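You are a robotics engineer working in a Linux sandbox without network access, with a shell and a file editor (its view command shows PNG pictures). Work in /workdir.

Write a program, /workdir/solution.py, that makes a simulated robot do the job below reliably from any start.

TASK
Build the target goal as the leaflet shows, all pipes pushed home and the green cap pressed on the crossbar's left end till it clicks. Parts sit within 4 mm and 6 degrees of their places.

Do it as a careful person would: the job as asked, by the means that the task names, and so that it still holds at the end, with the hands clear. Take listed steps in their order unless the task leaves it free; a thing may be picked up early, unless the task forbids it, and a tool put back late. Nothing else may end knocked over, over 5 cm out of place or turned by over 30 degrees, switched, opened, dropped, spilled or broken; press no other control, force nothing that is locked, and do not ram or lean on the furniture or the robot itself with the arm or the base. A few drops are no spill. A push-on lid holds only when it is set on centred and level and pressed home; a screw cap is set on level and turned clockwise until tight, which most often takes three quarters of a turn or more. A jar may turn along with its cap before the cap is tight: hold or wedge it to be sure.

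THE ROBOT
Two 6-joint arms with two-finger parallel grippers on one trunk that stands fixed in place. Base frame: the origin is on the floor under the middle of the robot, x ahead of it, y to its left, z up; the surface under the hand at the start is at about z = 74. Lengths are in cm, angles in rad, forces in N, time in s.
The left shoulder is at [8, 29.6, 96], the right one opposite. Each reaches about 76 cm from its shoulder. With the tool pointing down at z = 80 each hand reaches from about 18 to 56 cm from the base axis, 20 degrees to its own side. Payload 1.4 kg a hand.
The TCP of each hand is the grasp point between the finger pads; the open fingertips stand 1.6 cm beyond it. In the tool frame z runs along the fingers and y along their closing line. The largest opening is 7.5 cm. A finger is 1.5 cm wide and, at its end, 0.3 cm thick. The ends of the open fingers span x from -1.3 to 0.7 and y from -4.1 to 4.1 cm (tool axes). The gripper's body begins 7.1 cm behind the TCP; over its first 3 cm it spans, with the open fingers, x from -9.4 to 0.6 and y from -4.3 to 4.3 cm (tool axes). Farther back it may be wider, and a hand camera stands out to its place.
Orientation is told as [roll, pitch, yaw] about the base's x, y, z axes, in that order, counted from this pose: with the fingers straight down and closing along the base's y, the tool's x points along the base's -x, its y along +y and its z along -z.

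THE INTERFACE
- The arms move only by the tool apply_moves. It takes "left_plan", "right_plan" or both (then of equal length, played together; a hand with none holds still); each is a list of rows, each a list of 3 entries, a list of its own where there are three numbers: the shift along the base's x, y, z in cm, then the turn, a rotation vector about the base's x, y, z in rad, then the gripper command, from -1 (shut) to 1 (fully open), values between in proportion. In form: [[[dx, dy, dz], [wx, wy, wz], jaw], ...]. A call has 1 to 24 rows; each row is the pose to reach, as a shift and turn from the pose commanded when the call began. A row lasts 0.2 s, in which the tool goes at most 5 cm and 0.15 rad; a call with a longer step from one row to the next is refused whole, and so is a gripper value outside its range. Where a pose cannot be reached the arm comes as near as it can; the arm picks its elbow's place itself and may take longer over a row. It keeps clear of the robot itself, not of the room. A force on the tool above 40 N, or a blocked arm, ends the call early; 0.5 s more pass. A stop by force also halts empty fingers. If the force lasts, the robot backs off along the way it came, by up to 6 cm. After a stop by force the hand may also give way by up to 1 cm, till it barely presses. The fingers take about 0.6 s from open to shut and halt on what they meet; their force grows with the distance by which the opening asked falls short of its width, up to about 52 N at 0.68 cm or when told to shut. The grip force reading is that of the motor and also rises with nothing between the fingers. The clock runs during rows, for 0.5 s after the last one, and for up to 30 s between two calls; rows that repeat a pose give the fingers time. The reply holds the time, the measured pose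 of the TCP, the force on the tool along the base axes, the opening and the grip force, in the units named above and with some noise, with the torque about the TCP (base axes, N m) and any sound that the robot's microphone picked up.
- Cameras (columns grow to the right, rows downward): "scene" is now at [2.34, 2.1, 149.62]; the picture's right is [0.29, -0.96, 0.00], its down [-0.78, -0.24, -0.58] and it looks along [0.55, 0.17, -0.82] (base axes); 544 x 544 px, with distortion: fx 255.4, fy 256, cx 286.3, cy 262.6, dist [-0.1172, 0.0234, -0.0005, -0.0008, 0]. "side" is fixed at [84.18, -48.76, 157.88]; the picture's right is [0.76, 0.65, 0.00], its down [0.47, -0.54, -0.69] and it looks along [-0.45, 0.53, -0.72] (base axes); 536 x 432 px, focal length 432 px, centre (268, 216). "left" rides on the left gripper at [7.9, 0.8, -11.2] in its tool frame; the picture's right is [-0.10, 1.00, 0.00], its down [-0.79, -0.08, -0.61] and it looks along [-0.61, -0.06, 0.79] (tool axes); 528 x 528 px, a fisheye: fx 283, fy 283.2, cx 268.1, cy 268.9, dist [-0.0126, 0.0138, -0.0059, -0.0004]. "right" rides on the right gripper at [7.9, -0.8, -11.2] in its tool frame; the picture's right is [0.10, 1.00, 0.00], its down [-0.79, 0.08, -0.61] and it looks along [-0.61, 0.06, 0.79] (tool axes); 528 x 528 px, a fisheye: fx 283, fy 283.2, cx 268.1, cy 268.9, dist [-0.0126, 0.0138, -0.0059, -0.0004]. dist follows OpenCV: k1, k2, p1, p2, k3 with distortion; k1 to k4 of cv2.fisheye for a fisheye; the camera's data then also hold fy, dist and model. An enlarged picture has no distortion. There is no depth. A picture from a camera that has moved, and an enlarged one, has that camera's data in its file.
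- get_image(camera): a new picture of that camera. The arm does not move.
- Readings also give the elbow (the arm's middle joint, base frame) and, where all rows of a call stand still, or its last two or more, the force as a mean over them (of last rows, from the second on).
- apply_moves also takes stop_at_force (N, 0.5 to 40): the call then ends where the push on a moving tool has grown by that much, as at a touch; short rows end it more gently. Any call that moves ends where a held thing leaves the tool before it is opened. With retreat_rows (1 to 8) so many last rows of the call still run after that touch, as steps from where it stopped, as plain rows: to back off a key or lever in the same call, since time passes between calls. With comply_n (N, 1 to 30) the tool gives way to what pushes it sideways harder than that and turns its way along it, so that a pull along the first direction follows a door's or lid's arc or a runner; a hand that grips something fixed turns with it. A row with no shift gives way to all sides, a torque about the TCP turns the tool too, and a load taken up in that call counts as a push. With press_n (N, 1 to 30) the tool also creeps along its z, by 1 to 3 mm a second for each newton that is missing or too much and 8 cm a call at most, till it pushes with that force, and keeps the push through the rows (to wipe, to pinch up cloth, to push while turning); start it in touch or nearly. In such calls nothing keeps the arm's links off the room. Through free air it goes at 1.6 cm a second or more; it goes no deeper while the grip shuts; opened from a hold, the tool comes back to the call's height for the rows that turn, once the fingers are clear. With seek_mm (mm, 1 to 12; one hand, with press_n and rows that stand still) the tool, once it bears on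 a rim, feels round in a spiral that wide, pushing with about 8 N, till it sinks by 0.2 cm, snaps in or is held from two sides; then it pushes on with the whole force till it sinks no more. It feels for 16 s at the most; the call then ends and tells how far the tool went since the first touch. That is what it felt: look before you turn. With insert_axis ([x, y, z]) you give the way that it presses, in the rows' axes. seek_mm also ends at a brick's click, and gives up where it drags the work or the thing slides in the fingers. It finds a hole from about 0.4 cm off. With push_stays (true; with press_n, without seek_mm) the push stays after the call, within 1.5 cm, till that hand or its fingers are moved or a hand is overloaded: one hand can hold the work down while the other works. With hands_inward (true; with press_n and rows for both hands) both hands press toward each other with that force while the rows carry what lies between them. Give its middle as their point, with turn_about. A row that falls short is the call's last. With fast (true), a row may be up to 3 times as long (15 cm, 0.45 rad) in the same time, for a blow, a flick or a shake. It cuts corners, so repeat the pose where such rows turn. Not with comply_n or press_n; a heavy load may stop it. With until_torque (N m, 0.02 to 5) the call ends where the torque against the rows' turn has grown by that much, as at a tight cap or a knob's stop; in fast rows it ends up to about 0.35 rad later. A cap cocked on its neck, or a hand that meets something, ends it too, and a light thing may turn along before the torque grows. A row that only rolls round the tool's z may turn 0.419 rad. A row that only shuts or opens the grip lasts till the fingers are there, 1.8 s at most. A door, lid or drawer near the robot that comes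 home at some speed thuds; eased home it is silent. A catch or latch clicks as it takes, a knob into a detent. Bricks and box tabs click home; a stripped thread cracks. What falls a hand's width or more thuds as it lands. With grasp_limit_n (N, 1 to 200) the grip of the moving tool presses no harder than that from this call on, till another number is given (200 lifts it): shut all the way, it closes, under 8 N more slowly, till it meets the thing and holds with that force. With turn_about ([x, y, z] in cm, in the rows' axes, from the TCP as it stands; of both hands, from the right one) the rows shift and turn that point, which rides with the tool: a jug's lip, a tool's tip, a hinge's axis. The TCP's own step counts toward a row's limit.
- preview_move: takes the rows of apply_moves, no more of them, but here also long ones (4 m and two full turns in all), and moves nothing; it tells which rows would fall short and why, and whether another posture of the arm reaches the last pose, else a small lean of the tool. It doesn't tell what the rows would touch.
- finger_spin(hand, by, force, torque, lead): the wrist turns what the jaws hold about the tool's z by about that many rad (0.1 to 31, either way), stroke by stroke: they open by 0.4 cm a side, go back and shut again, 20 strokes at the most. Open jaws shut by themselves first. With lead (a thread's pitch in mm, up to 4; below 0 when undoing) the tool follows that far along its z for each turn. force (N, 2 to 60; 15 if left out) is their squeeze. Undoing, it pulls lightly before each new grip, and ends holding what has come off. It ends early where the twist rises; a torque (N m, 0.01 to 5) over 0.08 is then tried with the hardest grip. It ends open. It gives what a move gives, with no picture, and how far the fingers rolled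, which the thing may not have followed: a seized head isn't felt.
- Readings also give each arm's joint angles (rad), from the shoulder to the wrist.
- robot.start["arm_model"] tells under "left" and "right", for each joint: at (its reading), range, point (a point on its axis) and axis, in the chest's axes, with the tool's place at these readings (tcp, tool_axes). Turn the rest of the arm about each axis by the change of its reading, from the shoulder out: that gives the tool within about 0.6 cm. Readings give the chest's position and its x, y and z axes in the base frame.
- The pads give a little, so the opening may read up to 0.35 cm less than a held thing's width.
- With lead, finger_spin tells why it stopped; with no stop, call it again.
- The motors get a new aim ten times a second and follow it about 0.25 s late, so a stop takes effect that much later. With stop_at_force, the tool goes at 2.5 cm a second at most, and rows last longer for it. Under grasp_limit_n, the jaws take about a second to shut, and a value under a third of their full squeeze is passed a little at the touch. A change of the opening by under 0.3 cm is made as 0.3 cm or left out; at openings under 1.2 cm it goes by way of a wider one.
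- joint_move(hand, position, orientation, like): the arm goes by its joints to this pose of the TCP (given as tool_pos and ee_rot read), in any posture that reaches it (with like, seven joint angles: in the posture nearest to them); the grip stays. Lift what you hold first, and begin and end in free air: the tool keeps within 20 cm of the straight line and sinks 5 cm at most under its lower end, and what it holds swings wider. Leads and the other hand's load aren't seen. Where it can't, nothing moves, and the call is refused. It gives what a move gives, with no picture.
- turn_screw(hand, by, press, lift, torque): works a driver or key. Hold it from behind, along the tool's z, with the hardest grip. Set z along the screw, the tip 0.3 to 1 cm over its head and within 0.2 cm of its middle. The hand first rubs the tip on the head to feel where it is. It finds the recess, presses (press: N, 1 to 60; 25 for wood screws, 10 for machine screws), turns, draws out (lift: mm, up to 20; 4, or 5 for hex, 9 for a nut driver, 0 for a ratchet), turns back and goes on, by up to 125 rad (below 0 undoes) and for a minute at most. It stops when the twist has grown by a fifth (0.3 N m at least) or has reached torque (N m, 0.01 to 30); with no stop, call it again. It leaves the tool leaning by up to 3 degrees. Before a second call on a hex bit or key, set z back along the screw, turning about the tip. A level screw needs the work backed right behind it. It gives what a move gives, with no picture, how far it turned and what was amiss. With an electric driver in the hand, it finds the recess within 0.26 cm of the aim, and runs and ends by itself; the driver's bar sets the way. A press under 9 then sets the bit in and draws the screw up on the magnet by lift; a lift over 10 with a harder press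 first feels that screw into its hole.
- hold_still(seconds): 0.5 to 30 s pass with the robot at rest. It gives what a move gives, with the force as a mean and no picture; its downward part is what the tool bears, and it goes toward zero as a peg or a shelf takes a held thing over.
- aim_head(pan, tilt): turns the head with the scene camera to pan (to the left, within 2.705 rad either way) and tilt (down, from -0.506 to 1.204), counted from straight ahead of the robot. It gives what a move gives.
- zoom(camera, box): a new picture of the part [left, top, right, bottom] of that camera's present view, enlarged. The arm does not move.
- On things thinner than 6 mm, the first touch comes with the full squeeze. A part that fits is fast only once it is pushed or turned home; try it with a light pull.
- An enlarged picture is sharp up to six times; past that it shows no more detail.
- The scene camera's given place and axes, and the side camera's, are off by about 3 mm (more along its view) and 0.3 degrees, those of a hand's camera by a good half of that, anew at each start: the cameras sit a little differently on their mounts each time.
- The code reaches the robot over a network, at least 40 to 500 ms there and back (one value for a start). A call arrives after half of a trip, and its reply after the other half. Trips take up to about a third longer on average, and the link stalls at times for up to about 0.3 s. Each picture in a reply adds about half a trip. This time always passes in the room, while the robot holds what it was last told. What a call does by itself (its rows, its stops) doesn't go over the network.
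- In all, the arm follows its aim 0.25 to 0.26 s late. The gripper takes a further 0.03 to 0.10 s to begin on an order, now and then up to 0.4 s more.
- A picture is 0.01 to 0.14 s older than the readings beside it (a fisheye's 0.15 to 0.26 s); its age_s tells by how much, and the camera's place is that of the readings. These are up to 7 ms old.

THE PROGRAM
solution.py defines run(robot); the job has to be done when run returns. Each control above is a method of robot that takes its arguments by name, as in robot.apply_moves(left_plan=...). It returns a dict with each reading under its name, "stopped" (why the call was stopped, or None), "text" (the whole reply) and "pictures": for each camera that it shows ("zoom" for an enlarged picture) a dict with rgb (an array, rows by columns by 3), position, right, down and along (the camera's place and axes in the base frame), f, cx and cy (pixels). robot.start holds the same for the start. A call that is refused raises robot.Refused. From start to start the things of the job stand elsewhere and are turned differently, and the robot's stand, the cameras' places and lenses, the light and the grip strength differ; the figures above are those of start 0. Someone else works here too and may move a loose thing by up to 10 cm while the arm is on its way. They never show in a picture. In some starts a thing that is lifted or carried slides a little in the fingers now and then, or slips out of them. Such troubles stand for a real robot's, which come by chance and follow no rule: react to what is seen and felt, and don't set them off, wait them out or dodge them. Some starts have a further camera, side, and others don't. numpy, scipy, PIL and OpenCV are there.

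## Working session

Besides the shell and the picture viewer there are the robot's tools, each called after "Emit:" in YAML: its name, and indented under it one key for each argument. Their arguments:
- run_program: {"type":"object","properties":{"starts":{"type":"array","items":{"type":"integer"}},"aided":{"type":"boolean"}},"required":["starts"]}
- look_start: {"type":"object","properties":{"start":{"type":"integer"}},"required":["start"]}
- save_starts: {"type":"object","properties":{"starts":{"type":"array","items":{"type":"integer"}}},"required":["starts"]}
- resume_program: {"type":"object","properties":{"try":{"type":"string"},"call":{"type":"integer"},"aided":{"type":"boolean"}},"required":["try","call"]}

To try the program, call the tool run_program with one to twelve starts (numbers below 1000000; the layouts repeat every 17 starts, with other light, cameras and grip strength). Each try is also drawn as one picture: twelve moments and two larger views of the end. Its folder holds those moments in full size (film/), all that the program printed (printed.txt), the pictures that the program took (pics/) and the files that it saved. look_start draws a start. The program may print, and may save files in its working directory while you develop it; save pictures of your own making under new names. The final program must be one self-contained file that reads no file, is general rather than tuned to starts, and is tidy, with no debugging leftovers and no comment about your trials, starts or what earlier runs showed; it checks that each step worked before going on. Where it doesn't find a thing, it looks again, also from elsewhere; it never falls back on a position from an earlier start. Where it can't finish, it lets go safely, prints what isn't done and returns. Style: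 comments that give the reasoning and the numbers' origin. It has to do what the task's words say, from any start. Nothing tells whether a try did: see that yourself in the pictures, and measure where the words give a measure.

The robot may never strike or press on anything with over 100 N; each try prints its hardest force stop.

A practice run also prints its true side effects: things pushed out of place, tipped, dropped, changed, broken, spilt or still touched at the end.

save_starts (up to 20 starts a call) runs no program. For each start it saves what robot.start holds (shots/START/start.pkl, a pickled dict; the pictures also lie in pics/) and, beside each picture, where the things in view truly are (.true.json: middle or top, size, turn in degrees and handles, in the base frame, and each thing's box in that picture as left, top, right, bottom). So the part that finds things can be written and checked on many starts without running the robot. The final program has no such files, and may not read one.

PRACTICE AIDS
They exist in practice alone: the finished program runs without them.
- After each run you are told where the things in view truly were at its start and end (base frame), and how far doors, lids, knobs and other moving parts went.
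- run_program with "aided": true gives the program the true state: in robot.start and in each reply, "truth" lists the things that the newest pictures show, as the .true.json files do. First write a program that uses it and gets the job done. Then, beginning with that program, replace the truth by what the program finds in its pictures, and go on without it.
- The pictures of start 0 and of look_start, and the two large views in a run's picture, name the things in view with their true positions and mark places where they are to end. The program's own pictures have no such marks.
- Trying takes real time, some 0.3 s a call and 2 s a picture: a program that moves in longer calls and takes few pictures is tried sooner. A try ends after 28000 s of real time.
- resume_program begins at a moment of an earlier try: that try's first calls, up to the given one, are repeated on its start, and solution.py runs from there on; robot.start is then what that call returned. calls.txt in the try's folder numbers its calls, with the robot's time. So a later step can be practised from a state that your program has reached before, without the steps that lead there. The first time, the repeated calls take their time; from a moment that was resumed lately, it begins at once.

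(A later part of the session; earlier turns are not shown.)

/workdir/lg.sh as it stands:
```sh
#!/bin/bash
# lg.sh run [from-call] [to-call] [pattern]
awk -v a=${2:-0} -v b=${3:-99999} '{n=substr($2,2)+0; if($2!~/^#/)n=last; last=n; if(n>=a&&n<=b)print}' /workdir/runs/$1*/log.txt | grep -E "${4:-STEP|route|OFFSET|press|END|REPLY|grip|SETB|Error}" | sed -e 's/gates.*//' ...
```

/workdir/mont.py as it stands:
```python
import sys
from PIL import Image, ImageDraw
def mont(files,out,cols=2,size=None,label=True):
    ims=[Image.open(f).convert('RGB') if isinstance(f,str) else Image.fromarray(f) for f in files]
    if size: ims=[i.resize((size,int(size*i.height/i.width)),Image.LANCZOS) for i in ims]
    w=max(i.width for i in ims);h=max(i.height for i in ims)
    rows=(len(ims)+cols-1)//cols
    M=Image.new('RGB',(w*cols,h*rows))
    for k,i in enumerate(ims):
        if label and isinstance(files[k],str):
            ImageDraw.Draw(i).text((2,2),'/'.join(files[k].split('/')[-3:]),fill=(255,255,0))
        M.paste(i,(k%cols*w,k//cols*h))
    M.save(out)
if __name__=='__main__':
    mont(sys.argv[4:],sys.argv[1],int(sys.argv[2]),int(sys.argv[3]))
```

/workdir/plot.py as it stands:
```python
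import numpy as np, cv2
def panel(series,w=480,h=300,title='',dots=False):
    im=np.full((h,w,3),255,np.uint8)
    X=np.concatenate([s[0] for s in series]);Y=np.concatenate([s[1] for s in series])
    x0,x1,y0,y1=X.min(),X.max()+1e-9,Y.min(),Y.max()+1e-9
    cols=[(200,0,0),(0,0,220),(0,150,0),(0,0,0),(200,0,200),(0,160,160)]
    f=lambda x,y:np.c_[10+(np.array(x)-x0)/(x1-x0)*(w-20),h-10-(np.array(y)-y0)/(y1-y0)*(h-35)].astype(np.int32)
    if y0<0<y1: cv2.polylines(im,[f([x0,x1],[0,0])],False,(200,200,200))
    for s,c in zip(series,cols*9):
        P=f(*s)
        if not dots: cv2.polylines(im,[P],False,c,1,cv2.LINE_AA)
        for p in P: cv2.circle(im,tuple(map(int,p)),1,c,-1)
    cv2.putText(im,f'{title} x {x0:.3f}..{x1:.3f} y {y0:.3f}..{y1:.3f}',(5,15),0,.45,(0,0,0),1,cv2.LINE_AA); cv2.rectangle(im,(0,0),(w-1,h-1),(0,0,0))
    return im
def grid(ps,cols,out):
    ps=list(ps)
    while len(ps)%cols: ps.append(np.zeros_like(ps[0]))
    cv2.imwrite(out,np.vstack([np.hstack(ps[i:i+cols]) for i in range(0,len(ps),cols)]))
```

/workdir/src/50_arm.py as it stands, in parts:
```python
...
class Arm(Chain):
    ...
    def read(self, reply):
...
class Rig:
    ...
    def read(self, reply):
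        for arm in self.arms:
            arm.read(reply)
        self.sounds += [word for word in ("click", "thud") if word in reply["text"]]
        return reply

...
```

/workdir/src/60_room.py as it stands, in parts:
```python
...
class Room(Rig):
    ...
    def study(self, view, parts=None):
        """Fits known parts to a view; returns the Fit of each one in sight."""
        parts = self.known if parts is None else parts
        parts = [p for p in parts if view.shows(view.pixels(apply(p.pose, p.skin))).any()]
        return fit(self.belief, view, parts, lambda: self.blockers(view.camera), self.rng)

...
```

```bash
cd /workdir && W=210 ./lg.sh 015_start10 293 345 'view|OFFSET|move|press|grip'
```

```text
#293 view scene f661 leafle:100/50 frame:62/15 net:97/50 pad:96/90 pad:95/90 crossb:80/68 longpi:93/68 longpi:94/88 blackc:84/38
#293 view scene f645 leafle:100/50 frame:73/31 net:89/47 blueta:82/39 pad:100/50 pad:100/50 crossb:82/71 longpi:91/68 longpi:94/74 tee:65/19 tee:68/28 greenc:90/67 blackc:74/48 blackc:78/39
#293 view scene f659 leafle:100/50 frame:79/49 net:89/37 blueta:84/43 orange:78/41 tee:69/44 tee:67/20 greenc:97/85 blackc:70/32
#294 move left 11 [ 25.07 32.96 108.25] err [-0.11 -0.11 -0.08] dq [-34 5 704 4 -32 3] e [ 5 4 -3 10 3 9] F [ 0. -0. -1.]
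#296 move right 23 [ 41.08 -36.72 82.74] err [-0.05 -0.06 0.04] dq [ -123 756 1224 -1281 -197 -169] e [-4 0 -4 9 -4 -2] F [ 0. -1. 1.]
#297 view right f668 leafle:91/50 blueta:78/50 orange:36/14
#297 view right f668 yellow:83/67
#298 move right 5 [ 43.78 -36.48 79.43] err [0.09 0.07 0.08] dq [ 44 176 -5 -227 56 31] e [ 0 -1 0 -2 -5 1] F [ 0. -0. 0.]
#299 view right f494 leafle:100/50 yellow:44/6 blueta:73/22 orange:63/34
#300 grip right (0, 200) 5.24 53.5
#301 move right 6 [ 43.65 -36.49 83.81] err [-0.08 0.03 -0.09] dq [ 0 -148 -58 206 0 0] e [ 0 0 4 -4 0 0] F [ 0. 0. -1.]
#302 view right f283 leafle:96/81 frame:70/50 net:90/72 orange:83/39 tee:71/37 greenc:73/29 blackc:67/12
#302 view right f283 yellow:62/26
#304 move right 29 [46.04 0.73 83.46] err [-0.04 -0.1 0.06] dq [ 960 551 -919 651 563 914] e [-1 -3 1 3 0 -5] F [-1. -1. -0.]
#305 view right f283 frame:86/81 net:85/81 crossb:58/31 longpi:95/50 blackc:61/5
#305 view right f283 yellow:69/41
#307 move left 18 [41.14 16.35 90.37] err [ 0.01 -0.09 0.09] dq [ 220 807 212 -840 -909 -1015] e [ 2 -2 0 -3 -2 3] F [-0. -0. -0.]
#308 view left f283 leafle:96/89 frame:63/29 net:85/76 yellow:4/4 orange:38/16 longpi:86/27 tee:46/22 tee:58/38 blackc:56/5
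#308 view left f283 leafle:96/88 frame:62/29 net:85/76 yellow:4/4 longpi:85/27 tee:46/22 tee:58/38 blackc:56/5
#308 view left f283 orange:33/16
#308 view left f283 orange:41/16
#309 view right f765 frame:90/83 yellow:56/26
#310 view left f1239 frame:83/65 net:90/50 yellow:10/1
#310 OFFSET [-0.25 -0.22 4.4 ] [-0.08 1.36 0.24] 
#311 move right 6 [46.51 1.06 82.01] err [0.06 0.09 0.25] dq [ 0 43 0 -50 3 0] e [ 0 -5 0 -1 -1 0] F [ 0. -1. -0.]
#312 view right f711 frame:90/81 net:100/50 yellow:68/43
#313 view left f1239 frame:82/66 net:82/50 yellow:10/0
#313 OFFSET [0.32 0.31 2.95] [0.46 0.16 0.14] 
#314 move right 2 [46.37 0.83 81.07] err [-0.01 -0.07 -0.19] dq [ 0 15 0 0 0 4] e [-1 4 0 0 0 1] F [ 0. 0. -0.]
#315 view right f703 frame:85/61 yellow:65/38
#316 view left f1239 frame:82/68 net:87/50 yellow:7/0
#316 OFFSET [0.15 0.06 2.03] [-0.2 0.38 -0.19] 
#317 move right 1 [46.34 0.88 81.13] err [-0.01 -0.03 -0.09] dq [ 0 -3 0 0 -5 -8] e [1 2 0 0 5 3] F [1. 1. 0.]
#318 view right f712 frame:77/26 yellow:65/40
#319 view left f1239 frame:84/69 net:87/50 yellow:8/0
#319 OFFSET [0.16 0.05 2.04] [-0.34 -0.03 0.15] 
#320 move right 1 [46.32 0.88 81.07] err [-0.01 -0.05 -0.13] dq [ 0 -3 0 0 -5 -5] e [0 3 0 0 2 2] F [-1. 0. -0.]
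#321 view right f713 frame:77/26 yellow:67/49
#322 view left f1239 frame:81/66 net:79/50 yellow:7/0
#322 OFFSET [0.14 0.08 2.02] [-0.33 -0.37 0.35] 
#323 move right 2 [46.3 0.91 81.02] err [0.23 0.2 0.71] dq [ 0 15 0 5 0 13] e [ 0 -14 0 -4 0 -4] F [-0. -1. 2.]
#324 press 4 F [1.2 1.2 4.4] [0.11 0.03 1.92] [-0.21 -0.23 -0.1 ] 5.3
#325 view right f706 frame:91/84 yellow:71/52
#326 view left f1239 frame:82/68 net:81/50 yellow:8/0
#326 OFFSET [0.16 0.09 2.01] [-0.15 -0.64 -0.12] 
#327 move right 1 [46.23 0.95 81.07] err [-0.05 0.03 -0.11] dq [ 0 -3 0 0 -6 -13] e [1 3 0 0 0 1] F [1. 2. 0.]
#328 view right f716 frame:89/77 yellow:65/42
#329 view left f1239 frame:83/65 net:82/50 yellow:8/0
#329 OFFSET [0.1 0.13 2.06] [-0.26 -0.73 0.66] 
#330 move right 2 [46.24 0.94 81.06] err [0.22 0.23 0.77] dq [ 0 16 0 5 4 17] e [ 0 -16 0 -3 0 2] F [-2. 0. 3.]
#331 press 4 F [-0.2 -0.5 3.4] [0.07 0.1 1.98] [ 0.03 -0.61 -0.33] 5.3
#332 view right f715 frame:92/88 yellow:68/46
#333 view left f1239 frame:83/65 net:81/50 yellow:7/0
#333 OFFSET [0.11 0.12 2.01] [ 0.06 -0.87 -0.34] 
#334 move right 2 [46.25 0.88 81.07] err [0.21 0.15 0.78] dq [ 0 16 0 0 -2 -10] e [ 0 -16 0 0 2 3] F [-0. -0. 2.]
#335 press 4 F [0.4 0.2 3.2] [0.08 0.1 2. ] [-0.12 -0.78 0.09] 5.3
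#336 view right f715 frame:90/80 yellow:70/50
#337 view left f1239 frame:82/62 net:80/50 yellow:10/0
#337 OFFSET [0.14 0.12 2.01] [-0.08 -1.01 0.07] 
#338 move right 2 [46.29 0.99 81.14] err [0.29 0.29 0.85] dq [ 0 16 0 5 0 7] e [ 1 -15 -2 -5 1 -5] F [-0. 0. 4.]
#339 press 4 F [-0.5 0. 4.2] [0.16 0.16 1.97] [-0.04 -0.99 -0.01] 5.3
#340 view right f716 frame:81/46 yellow:68/46
#341 view left f1239 frame:83/65 net:80/50 yellow:2/0
#341 OFFSET [0.15 0.13 2.01] [-0.02 -1.11 -0.02] 
#342 move right 2 [46.29 0.99 81.12] err [0.29 0.29 0.84] dq [ 0 15 0 6 0 6] e [ 1 -15 -2 -5 1 -4] F [-0. 0. 3.]
#343 press 4 F [-0.1 0. 3.3] [0.18 0.18 2.05] [ 0.07 -1.13 -0.11] 5.3
#344 view right f713 frame:73/7 yellow:71/50
#345 view left f1239 frame:81/59 net:81/50 yellow:6/0
#345 OFFSET [0.18 0.14 2.01] [ 0.07 -1.29 -0.12] 
```

```bash
cd /workdir && d=runs/015_start10; python3 mont.py tmp/a.png 3 520 $d/ov_0012.jpg $d/ov_0302.jpg $d/ov_0308.jpg $(ls $d/ov_032[0-9].jpg | head -2) $d/ov_0109.jpg
```

```text
(no output)
```

View /workdir/tmp/a.png

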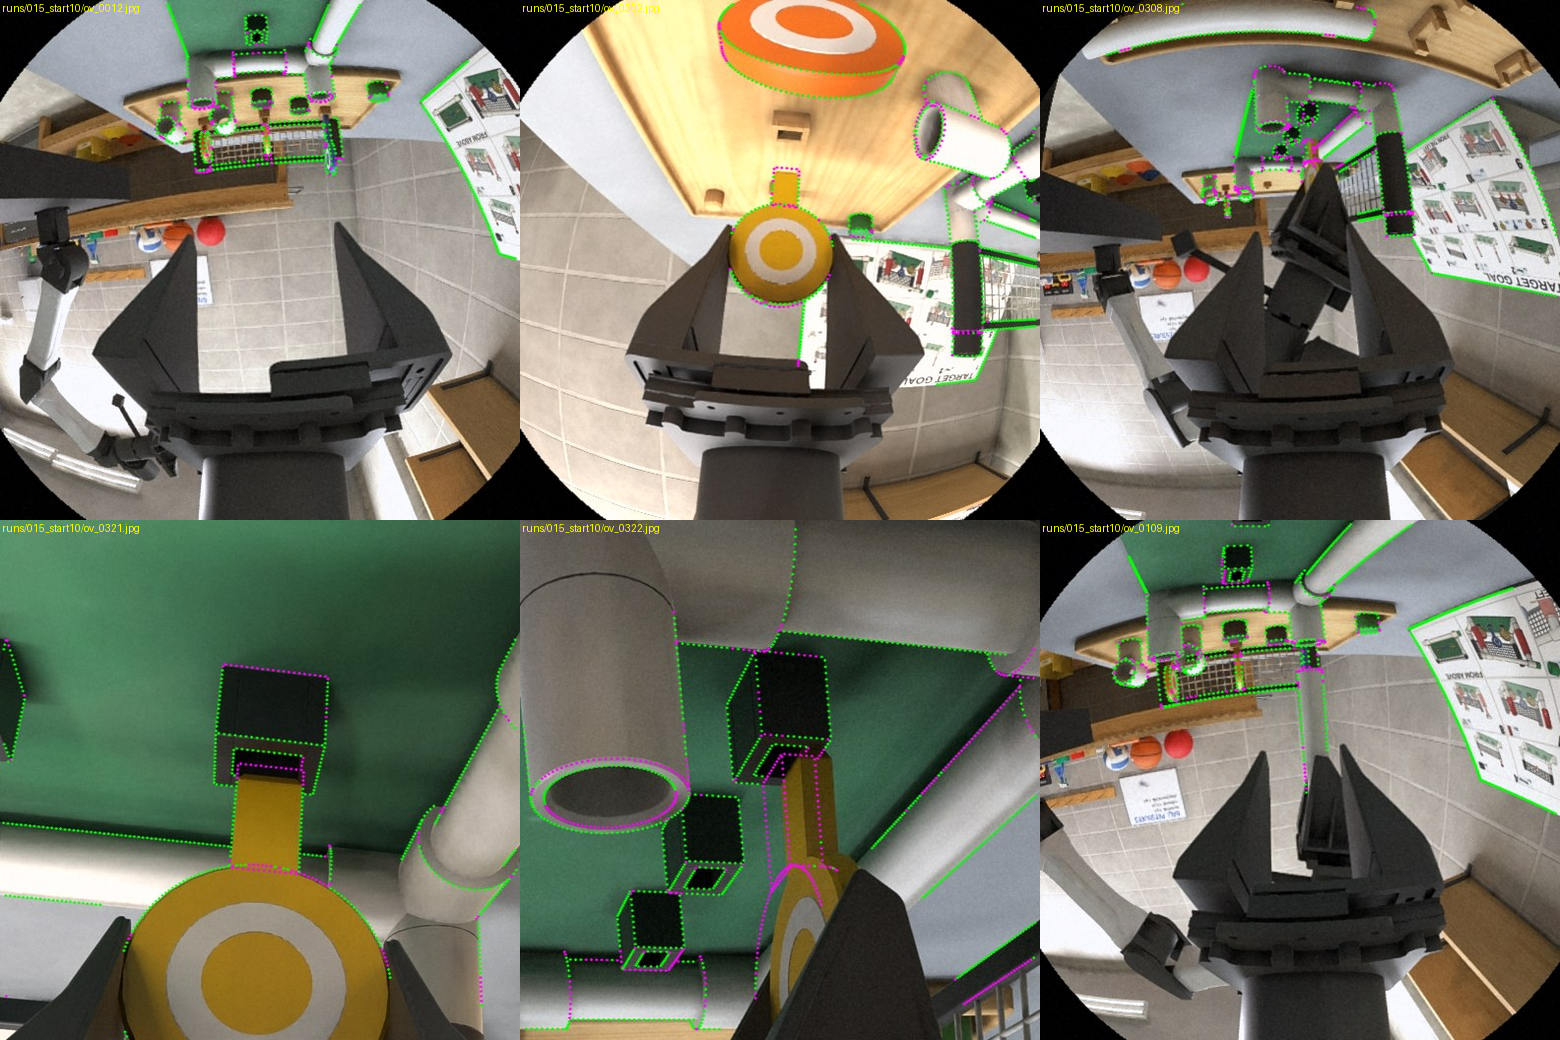

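```bash
cd /workdir && W=150 ./lg.sh 015_start10 909 950 'view|OFFSET|move|press|grip'; echo; W=150 ./lg.sh 015_start15 0 9999 'STEP|SETB|LOST|END'
```

```text
#909 view right f283 leafle:95/50 frame:64/47 net:92/48 yellow:71/32 pad:84/52 pad:90/69 crossb:70/29 longpi:58/50
#909 view right f283 longpi:91/78
#911 move right 28 [ 38.35 -17.52 90.79] err [-0.01 -0.03 -0.08] dq [ -173 -442 769 626 805 -2358] e [ -3 1 -7 6 -11 11] F [ 0. 0. -1.]
#912 view right f283 leafle:98/50 frame:74/65 net:84/49 yellow:57/6 blueta:82/59 orange:66/29 tee:76/52 tee:87/48 greenc:92/40 blackc:52/21
#912 view right f283 longpi:78/41
#914 move left 25 [42.32 -1.74 94.02] err [-0.05 0.09 0.07] dq [ 631 1244 -588 -321 -954 -1185] e [-2 -3 4 0 -4 -1] F [ 1. 0. -0.]
#915 view left f283 leafle:100/50 frame:78/21 net:77/48 yellow:86/22 blueta:78/24 orange:5/2 longpi:60/37 longpi:92/51 tee:40/9 tee:44/8 blackc:52/19
#915 view left f283 leafle:100/50 frame:78/21 net:77/48 yellow:86/22 blueta:79/24 orange:5/2 longpi:66/53 longpi:92/51 tee:45/8 blackc:52/19
#915 view left f283 tee:43/11
#915 view left f283 tee:42/11
#916 view right f1639 frame:97/50 longpi:66/12
#917 view left f1239 frame:96/50 blueta:46/26 orange:58/27 longpi:28/2
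#917 OFFSET [-0.18 0.14 5.31] [ 1.96 0.72 -0. ] 
#918 move right 8 [ 38.69 -17.2 89.12] err [ 0.03 -0.04 0.02] dq [ 7 64 0 -49 31 -7] e [-2 -1 0 2 -1 -8] F [-0. 0. -1.]
#919 view right f1641 frame:92/50 longpi:73/35
#920 view left f1239 frame:90/50 blueta:46/31 orange:62/27 longpi:41/16
#920 OFFSET [0.16 0.13 3.81] [-0.22 0.37 0. ] 
#921 move right 2 [ 38.65 -17.21 88.75] err [0.04 0.05 0.09] dq [ 0 13 0 -8 -4 13] e [ 0 -6 0 -3 -4 -4] F [ 0. 0. -1.]
#922 view right f1646 frame:96/50 longpi:77/49
#923 view left f1239 frame:93/50 blueta:45/8 orange:64/27 longpi:40/2
#923 OFFSET [0.1 0.28 3.4 ] [ 0.6 0.32 -0. ] 
#924 move right 5 [ 38.36 -17.64 88.24] err [ 0.09 -0.03 0.49] dq [ 0 38 0 8 3 45] e [ 0 -5 0 9 19 4] F [0. 0. 1.]
#925 press 4 F [-0.4 -1.6 2.6] [-0.07 -0.35 2.82] [-0.52 -0.33 0. ] 2.01
#926 view right f1564 frame:97/50 longpi:69/1
#927 view left f1239 frame:93/50 blueta:45/8 orange:68/27 longpi:53/9
#927 OFFSET [ 0.06 -0.44 2.72] [-0.52 -0.45 0. ] 
#928 move right 3 [ 38.41 -17.28 88.68] err [-0. -0.07 0. ] dq [ 10 -21 0 0 0 -13] e [-1 3 0 3 5 2] F [-0. -1. -0.]
#929 view right f1604 frame:98/50 longpi:60/23
#930 view left f1239 frame:92/50 blueta:43/8 orange:65/27 longpi:45/2
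#930 OFFSET [0.05 0.11 3.27] [-0.16 -0.59 0. ] 
#931 move right 4 [ 38.23 -17.5 88.14] err [0.04 0.12 0.36] dq [ -5 25 0 0 -11 26] e [ 3 -8 0 2 8 3] F [-1. -2. 1.]
#932 press 4 F [0.1 0.1 2.3] [-0.17 -0.14 2.69] [-0.14 -0.32 0. ] 2.01
#933 view right f1571 frame:96/50 longpi:88/25
#934 view left f1239 frame:93/50 blueta:44/8 orange:64/27 longpi:55/41
#934 OFFSET [-0.15 -0.12 2.67] [ 0.04 -0.32 0. ] 
#935 press 4 F [-0.5 -0.8 2.8] [-0.16 -0.12 2.68] [ 0.03 -0.32 0. ] 2.01
#936 press 8 F [-0. -0.5 5.6] [-0.22 0. 2.54] [ 0.36 -0.06 0. ] 2.01
#937 press 12 F [ 0.3 -0.4 9.2] [-0.22 0.07 2.49] [ 0.24 0.26 -0. ] 2.01
#938 press 16 F [ 0.8 -0.4 12.6] [-0.27 0.09 2.35] [ 0.04 0.72 -0. ] 2.01
#939 press 20 F [ 0.5 0.4 16.5] [-0.33 0.12 2.27] [-0.28 1.37 0. ] 2.01
#940 press 24 F [ 1.7 1.4 22.8] [-0.34 0.15 2.22] [-0.51 1.7 0. ] 2.01
#941 press 28 F [ 1. 1.8 25.4] [-0.52 -0.01 2.02] [-0.91 2.32 0. ] 2.01
#942 press 32 F [ 1. 2. 30.3] [-0.61 -0.03 1.87] [-1.05 2.71 0. ] 2.01
#943 press 8.0 F [-1.1 2.6 10.7] [-0.18 0.04 2.46] [-1.25 1.15 0. ] 2.01
#944 press 0 F [-0.3 1.7 1.6] [-0.06 -0.2 2.75] [-1.76 0.3 0. ] 2.01
#945 grip right (3.8099999999999996,) 3.81 0.1
#946 move right 4 [ 35.98 -14.18 90.24] err [ 0.15 0.09 -0.01] dq [ 116 18 -120 281 -46 209] e [ -2 -2 1 -12 3 -13] F [ 0. 1. -1.]
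#947 view left f513 frame:80/5 net:63/24 blueta:90/18 orange:15/1 tee:59/34 tee:61/39 blackc:63/19
#947 view left f513 longpi:26/7
#947 view left f513 longpi:75/50
#948 view right f486 leafle:100/50 frame:85/73 net:86/58 blueta:81/65 orange:86/56 tee:48/21 tee:80/66 greenc:96/50 blackc:75/39
#948 view right f486 longpi:84/78
#949 view scene f1298 leafle:100/50 frame:82/50 net:100/50 yellow:100/50 blueta:94/53 greenc:91/41 blackc:84/47

#12 LOST yellow target [ 34.43 -36.77 78.06]
#33 STEP 0 short pipe
#84 END [-0.06 -0.09 0.07] [-0.53 0.24 0. ]
#85 STEP 1 short pipe
#133 END [ 0.03 -0.02 -0.04] [ 0.26 0.42 -0. ]
#134 STEP 2 net
#185 END [-0.1 -0.05 0. ] [0.02 0.67 0.17]
#186 STEP 3 black cap
#238 END [ 0.1 -0.09 0. ] [ 0.33 0.16 -0. ]
#239 STEP 4 black cap
#278 END [ 0.1 -0.04 0.05] [ 0.45 0.45 -0. ]
#279 STEP 5 yellow target
#319 END [-0.03 -0.1 0.17] [ 0.26 0.04 -0.05]
#320 STEP 6 orange target
#387 SETBACK the orange target does not go in
#444 SETBACK the orange target does not go in
#501 SETBACK the orange target does not go in
#557 SETBACK the orange target does not go in
#613 SETBACK the orange target does not go in
#670 SETBACK the orange target does not go in
#726 SETBACK the orange target does not go in
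#782 SETBACK the orange target does not go in
```

```bash
cd /workdir && d=runs/015_start10; e=runs/015_start15; W=130 ./lg.sh 015_start15 320 350 'route|view|OFFSET|grip'; python3 mont.py tmp/a.png 3 520 $d/ov_0915.jpg $d/ov_0923.jpg $d/ov_0933.jpg $d/ov_0934.jpg $(ls $e/ov_035[0-9].jpg | head -2)
```

```text
#321 view scene f1337 tee:49/10 tee:66/36
#321 route orange target [ 24.16 -36.53 78.09] pick right at[-0. -0.2 6. ] z[ 0. 0. -1.] x[-0. -1. 0.] w0.8 0.1s
#326 view right f815 orange:75/9
#326 view right f815 orange:72/11
#328 view right f651 orange:45/12
#330 view right f649 orange:45/4
#331 grip right (0, 200) 0.71 51.7
#333 view right f283 blueta:81/56 tee:93/75 tee:80/57
#333 view right f283 orange:71/25
#333 route orange target [ 24.37 -36.46 82.75] fit 0.1s
#336 view right f283 leafle:98/50 frame:81/52 net:85/69 crossb:66/45 longpi:93/50 longpi:65/7 blackc:57/9
#336 view right f283 orange:44/6
#336 view right f283 orange:72/50
#339 view left f283 leafle:98/51 frame:60/11 net:84/73 yellow:63/44 blueta:78/40 orange:6/3 tee:57/16 greenc:67/46 blackc:75/49 bl
#340 view right f1340 frame:97/87 orange:45/1
#341 view left f835 frame:60/2 net:60/50 orange:0/2
#341 OFFSET [ 0.13 -0.91 5.97] [-0.9 -0.23 -0.19] 
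#343 view right f1140 frame:96/88 orange:67/45
#344 view left f835 frame:41/1 net:68/50 orange:0/1
#344 OFFSET [ 0.07 -0.07 3.64] [-0.65 0.8 -0.14] 
#346 view right f1139 frame:96/88 orange:70/47
#347 view left f835 frame:47/1 net:63/50 orange:0/1
#347 OFFSET [ 0.07 -0.06 3.66] [-0.74 0.83 -0.17] 
#349 view right f1156 frame:94/87 orange:71/48
#350 view left f835 frame:47/1 net:67/50 orange:0/1
#350 OFFSET [ 0.09 -0.06 3.7 ] [-1.09 1.01 -0.22] 
```

View /workdir/tmp/a.png

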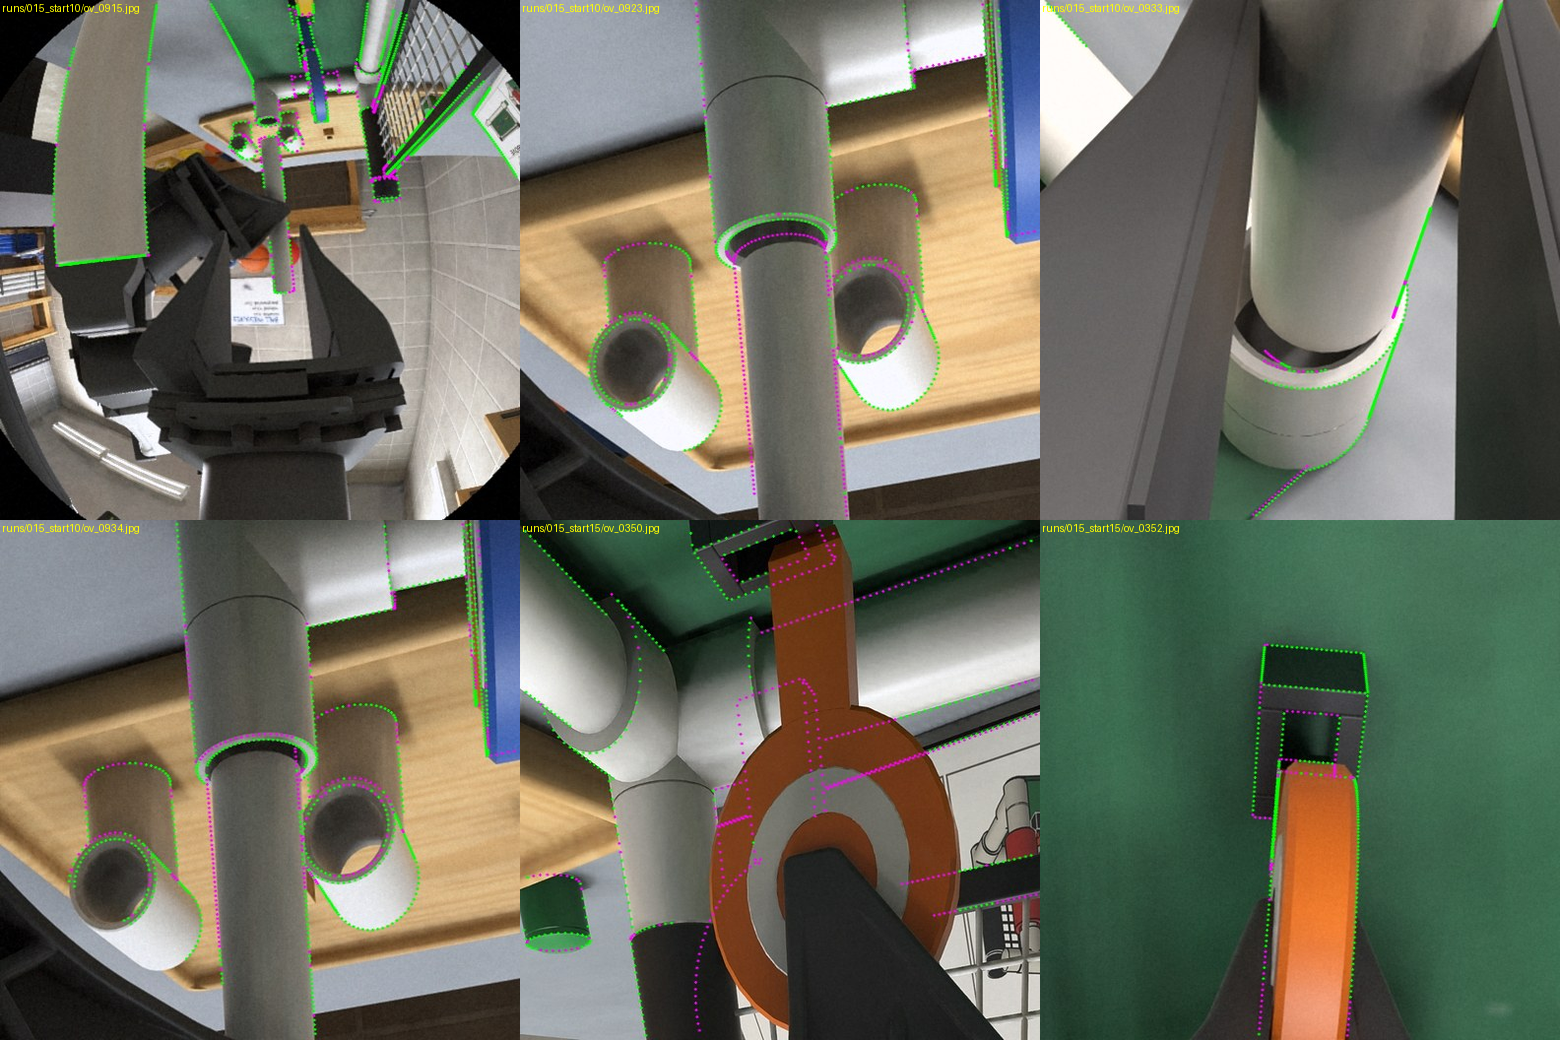

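```bash
cd /workdir && ls runs/015_start10/pics | head -20; ls runs/015_start10/pics | wc -l; head -12 runs/015_start10/calls.txt | cut -c1-150; tail -1 runs/015_start10/log.txt; grep -c . runs/015_start10/log.txt; grep STEP runs/015_start10/log.txt | cut -c1-40 | tr '\n' ';'; du -sh runs; df -h /workdir | tail -1; python3 - <<'E'
import pickle,collections
calls,_=pickle.load(open('runs/015_start10/calls.pkl','rb'))
t=collections.defaultdict(list)
for c in calls: t[c[1]].append(c[4])
for k,v in t.items(): print(k,len(v),sum(v))
print([(c[0],c[1],list(c[3]['pictures'])) for c in calls[:14]])
E
```

```text
000_left.json
000_left.png
000_right.json
000_right.png
000_scene.json
000_scene.png
000_side.json
000_side.png
002_scene.json
002_scene.png
007_zoom.json
007_zoom.png
008_zoom.json
008_zoom.png
009_zoom.json
009_zoom.png
010_scene.json
010_scene.png
011_left.json
011_left.png
1432
1 1.2 s aim_head
2 1.4 s get_image
3 6.5 s apply_moves
4 11.8 s apply_moves
5 11.9 s zoom
6 12.1 s zoom
7 12.3 s zoom
8 12.5 s get_image
9 42.7 s get_image
10 48.3 s apply_moves
11 50.6 s apply_moves
12 50.7 s get_image

2144
 170 #28 STEP 0 short pipe; 261 #76 STEP 1 short pipe; 386 #136 STEP 2 net; 494 #184 STEP 3 black cap; 613 #242 STEP 4 black cap; 718 #286 STEP 5 yellow target;2060 #762 STEP 6 orange target;2197 #809 STEP 7 blue target;2284 #851 STEP 8 long pipe;2409 #896 STEP 9 long pipe;3693 #1288 STEP 10 pad;3774 #1323 STEP 11 pad;3876 #1360 STEP 12 tee;4131 #1409 STEP 13 tee;4288 #1451 STEP 14 crossbar;1.1G	runs
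/dev/vda        252G  2.7G   79G   4% /
aim_head 1 0.6977019309997559
get_image 125 119.0767068862915
apply_moves 851 3413.685896396637
zoom 587 614.5252728462219
[(1, 'aim_head', []), (2, 'get_image', ['scene']), (3, 'apply_moves', []), (4, 'apply_moves', []), (5, 'zoom', ['zoom']), (6, 'zoom', ['zoom']), (7, 'zoom', ['zoom']), (8, 'get_image', ['scene']), (9, 'get_image', ['left']), (10, 'apply_moves', []), (11, 'apply_moves', []), (12, 'get_image', ['left']), (13, 'zoom', ['zoom']), (14, 'apply_moves', [])]
```

```bash
cd /workdir && cat > replay.py <<'E'
"""replay.py run from_call stop1,stop2,...  : replays recorded replies through the run's own code; pickles the job just before the given calls"""
import os; os.environ.setdefault('OPENBLAS_NUM_THREADS','1')
import sys,glob,json,pickle,numpy as np
from PIL import Image
def picmap(d):
    calls,_=pickle.load(open(d+'/calls.pkl','rb'))
    fs=sorted([f for f in glob.glob(d+'/pics/*.json') if not os.path.basename(f).startswith('000_')],key=lambda f:int(os.path.basename(f).split('_')[0]))
    ns=[c[0] for c in calls if c[3]['pictures']]
    return calls,dict(zip(ns,fs[len(fs)-len(ns):]))
if __name__=='__main__':
    d=os.path.abspath(glob.glob('runs/'+sys.argv[1]+'*')[0]); stops=[int(x) for x in sys.argv[2].split(',')]
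    calls,pm=picmap(d); calls={c[0]:c for c in calls}
    G={'__name__':'sol'}; exec(compile(open(d+'/solution_used.py').read(),'sol','exec'),G)
    os.makedirs('tmp/rp',exist_ok=True); os.chdir('tmp/rp')
    class Done(BaseException): pass
    J=[None]
    class Fake:
        start=pickle.load(open(d+'/start.pkl','rb'))
        class Refused(Exception): pass
        def __getattr__(s,name):
            def f(**k):
                n=G['Tap'].n+1
                if n in stops:
                    G['_P'](open('../st_%s_%d.pkl'%(sys.argv[1],n),'wb')).dump((J[0],n,0)); stops.remove(n)
                    if not stops or any(n<c<min(stops) for c in cps): raise Done
                c=calls[n]; assert c[1]==name,(n,name,c[1])
                r=dict(c[3]); r['pictures']={a:dict(v,rgb=np.array(Image.open(pm[n][:-4]+'png').convert('RGB'))) for a,v in r['pictures'].items()}
                return r
            return f
    cps=[int(f[-8:-4]) for f in glob.glob(d+'/cp_*.pkl')]
    G['Room'].study=G['Room'].study.__closure__[2].cell_contents
    while stops:
        tap=G['Tap'](Fake()); c=[c for c in cps if c<min(stops)]
        if c: J[0],G['Tap'].n,tag=G['_load'](d+'/cp_%04d.pkl'%max(c),tap); job=J[0]
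        else:
            job=tag=None; init=G['Worker'].__init__
            def i2(s,r): init(s,r); J[0]=s
            G['Worker'].__init__=i2
        try: G['experiment'](tap,job,tag)
        except Done: pass
E
(python3 replay.py 015_start10 297,302,309,321,916,922,933 & python3 replay.py 015_start15 326,333,336,340,349; wait); ls tmp/st_*
```

```text
tmp/st_015_start10_297.pkl
tmp/st_015_start10_302.pkl
tmp/st_015_start10_309.pkl
tmp/st_015_start10_321.pkl
tmp/st_015_start10_916.pkl
tmp/st_015_start10_922.pkl
tmp/st_015_start10_933.pkl
tmp/st_015_start15_326.pkl
tmp/st_015_start15_333.pkl
tmp/st_015_start15_336.pkl
tmp/st_015_start15_340.pkl
tmp/st_015_start15_349.pkl
```

```bash
cd /workdir && cat >> dev.py <<'E'
from replay import picmap
def rundir(r): return glob.glob('runs/'+r+'*')[0]
E
python3 - <<'E'
from dev import *
_,a=picmap(rundir('015_start10')); _,b=picmap(rundir('015_start15'))
fs=[b[350],b[352],a[322]]
os.system('python3 mont.py tmp/a.png 3 528 '+' '.join(f[:-4]+'png' for f in fs)+' '+' '.join('runs/015_start15/ov_%04d.jpg'%n for n in (330,333,336)))
E
```

```text
(no output)
```

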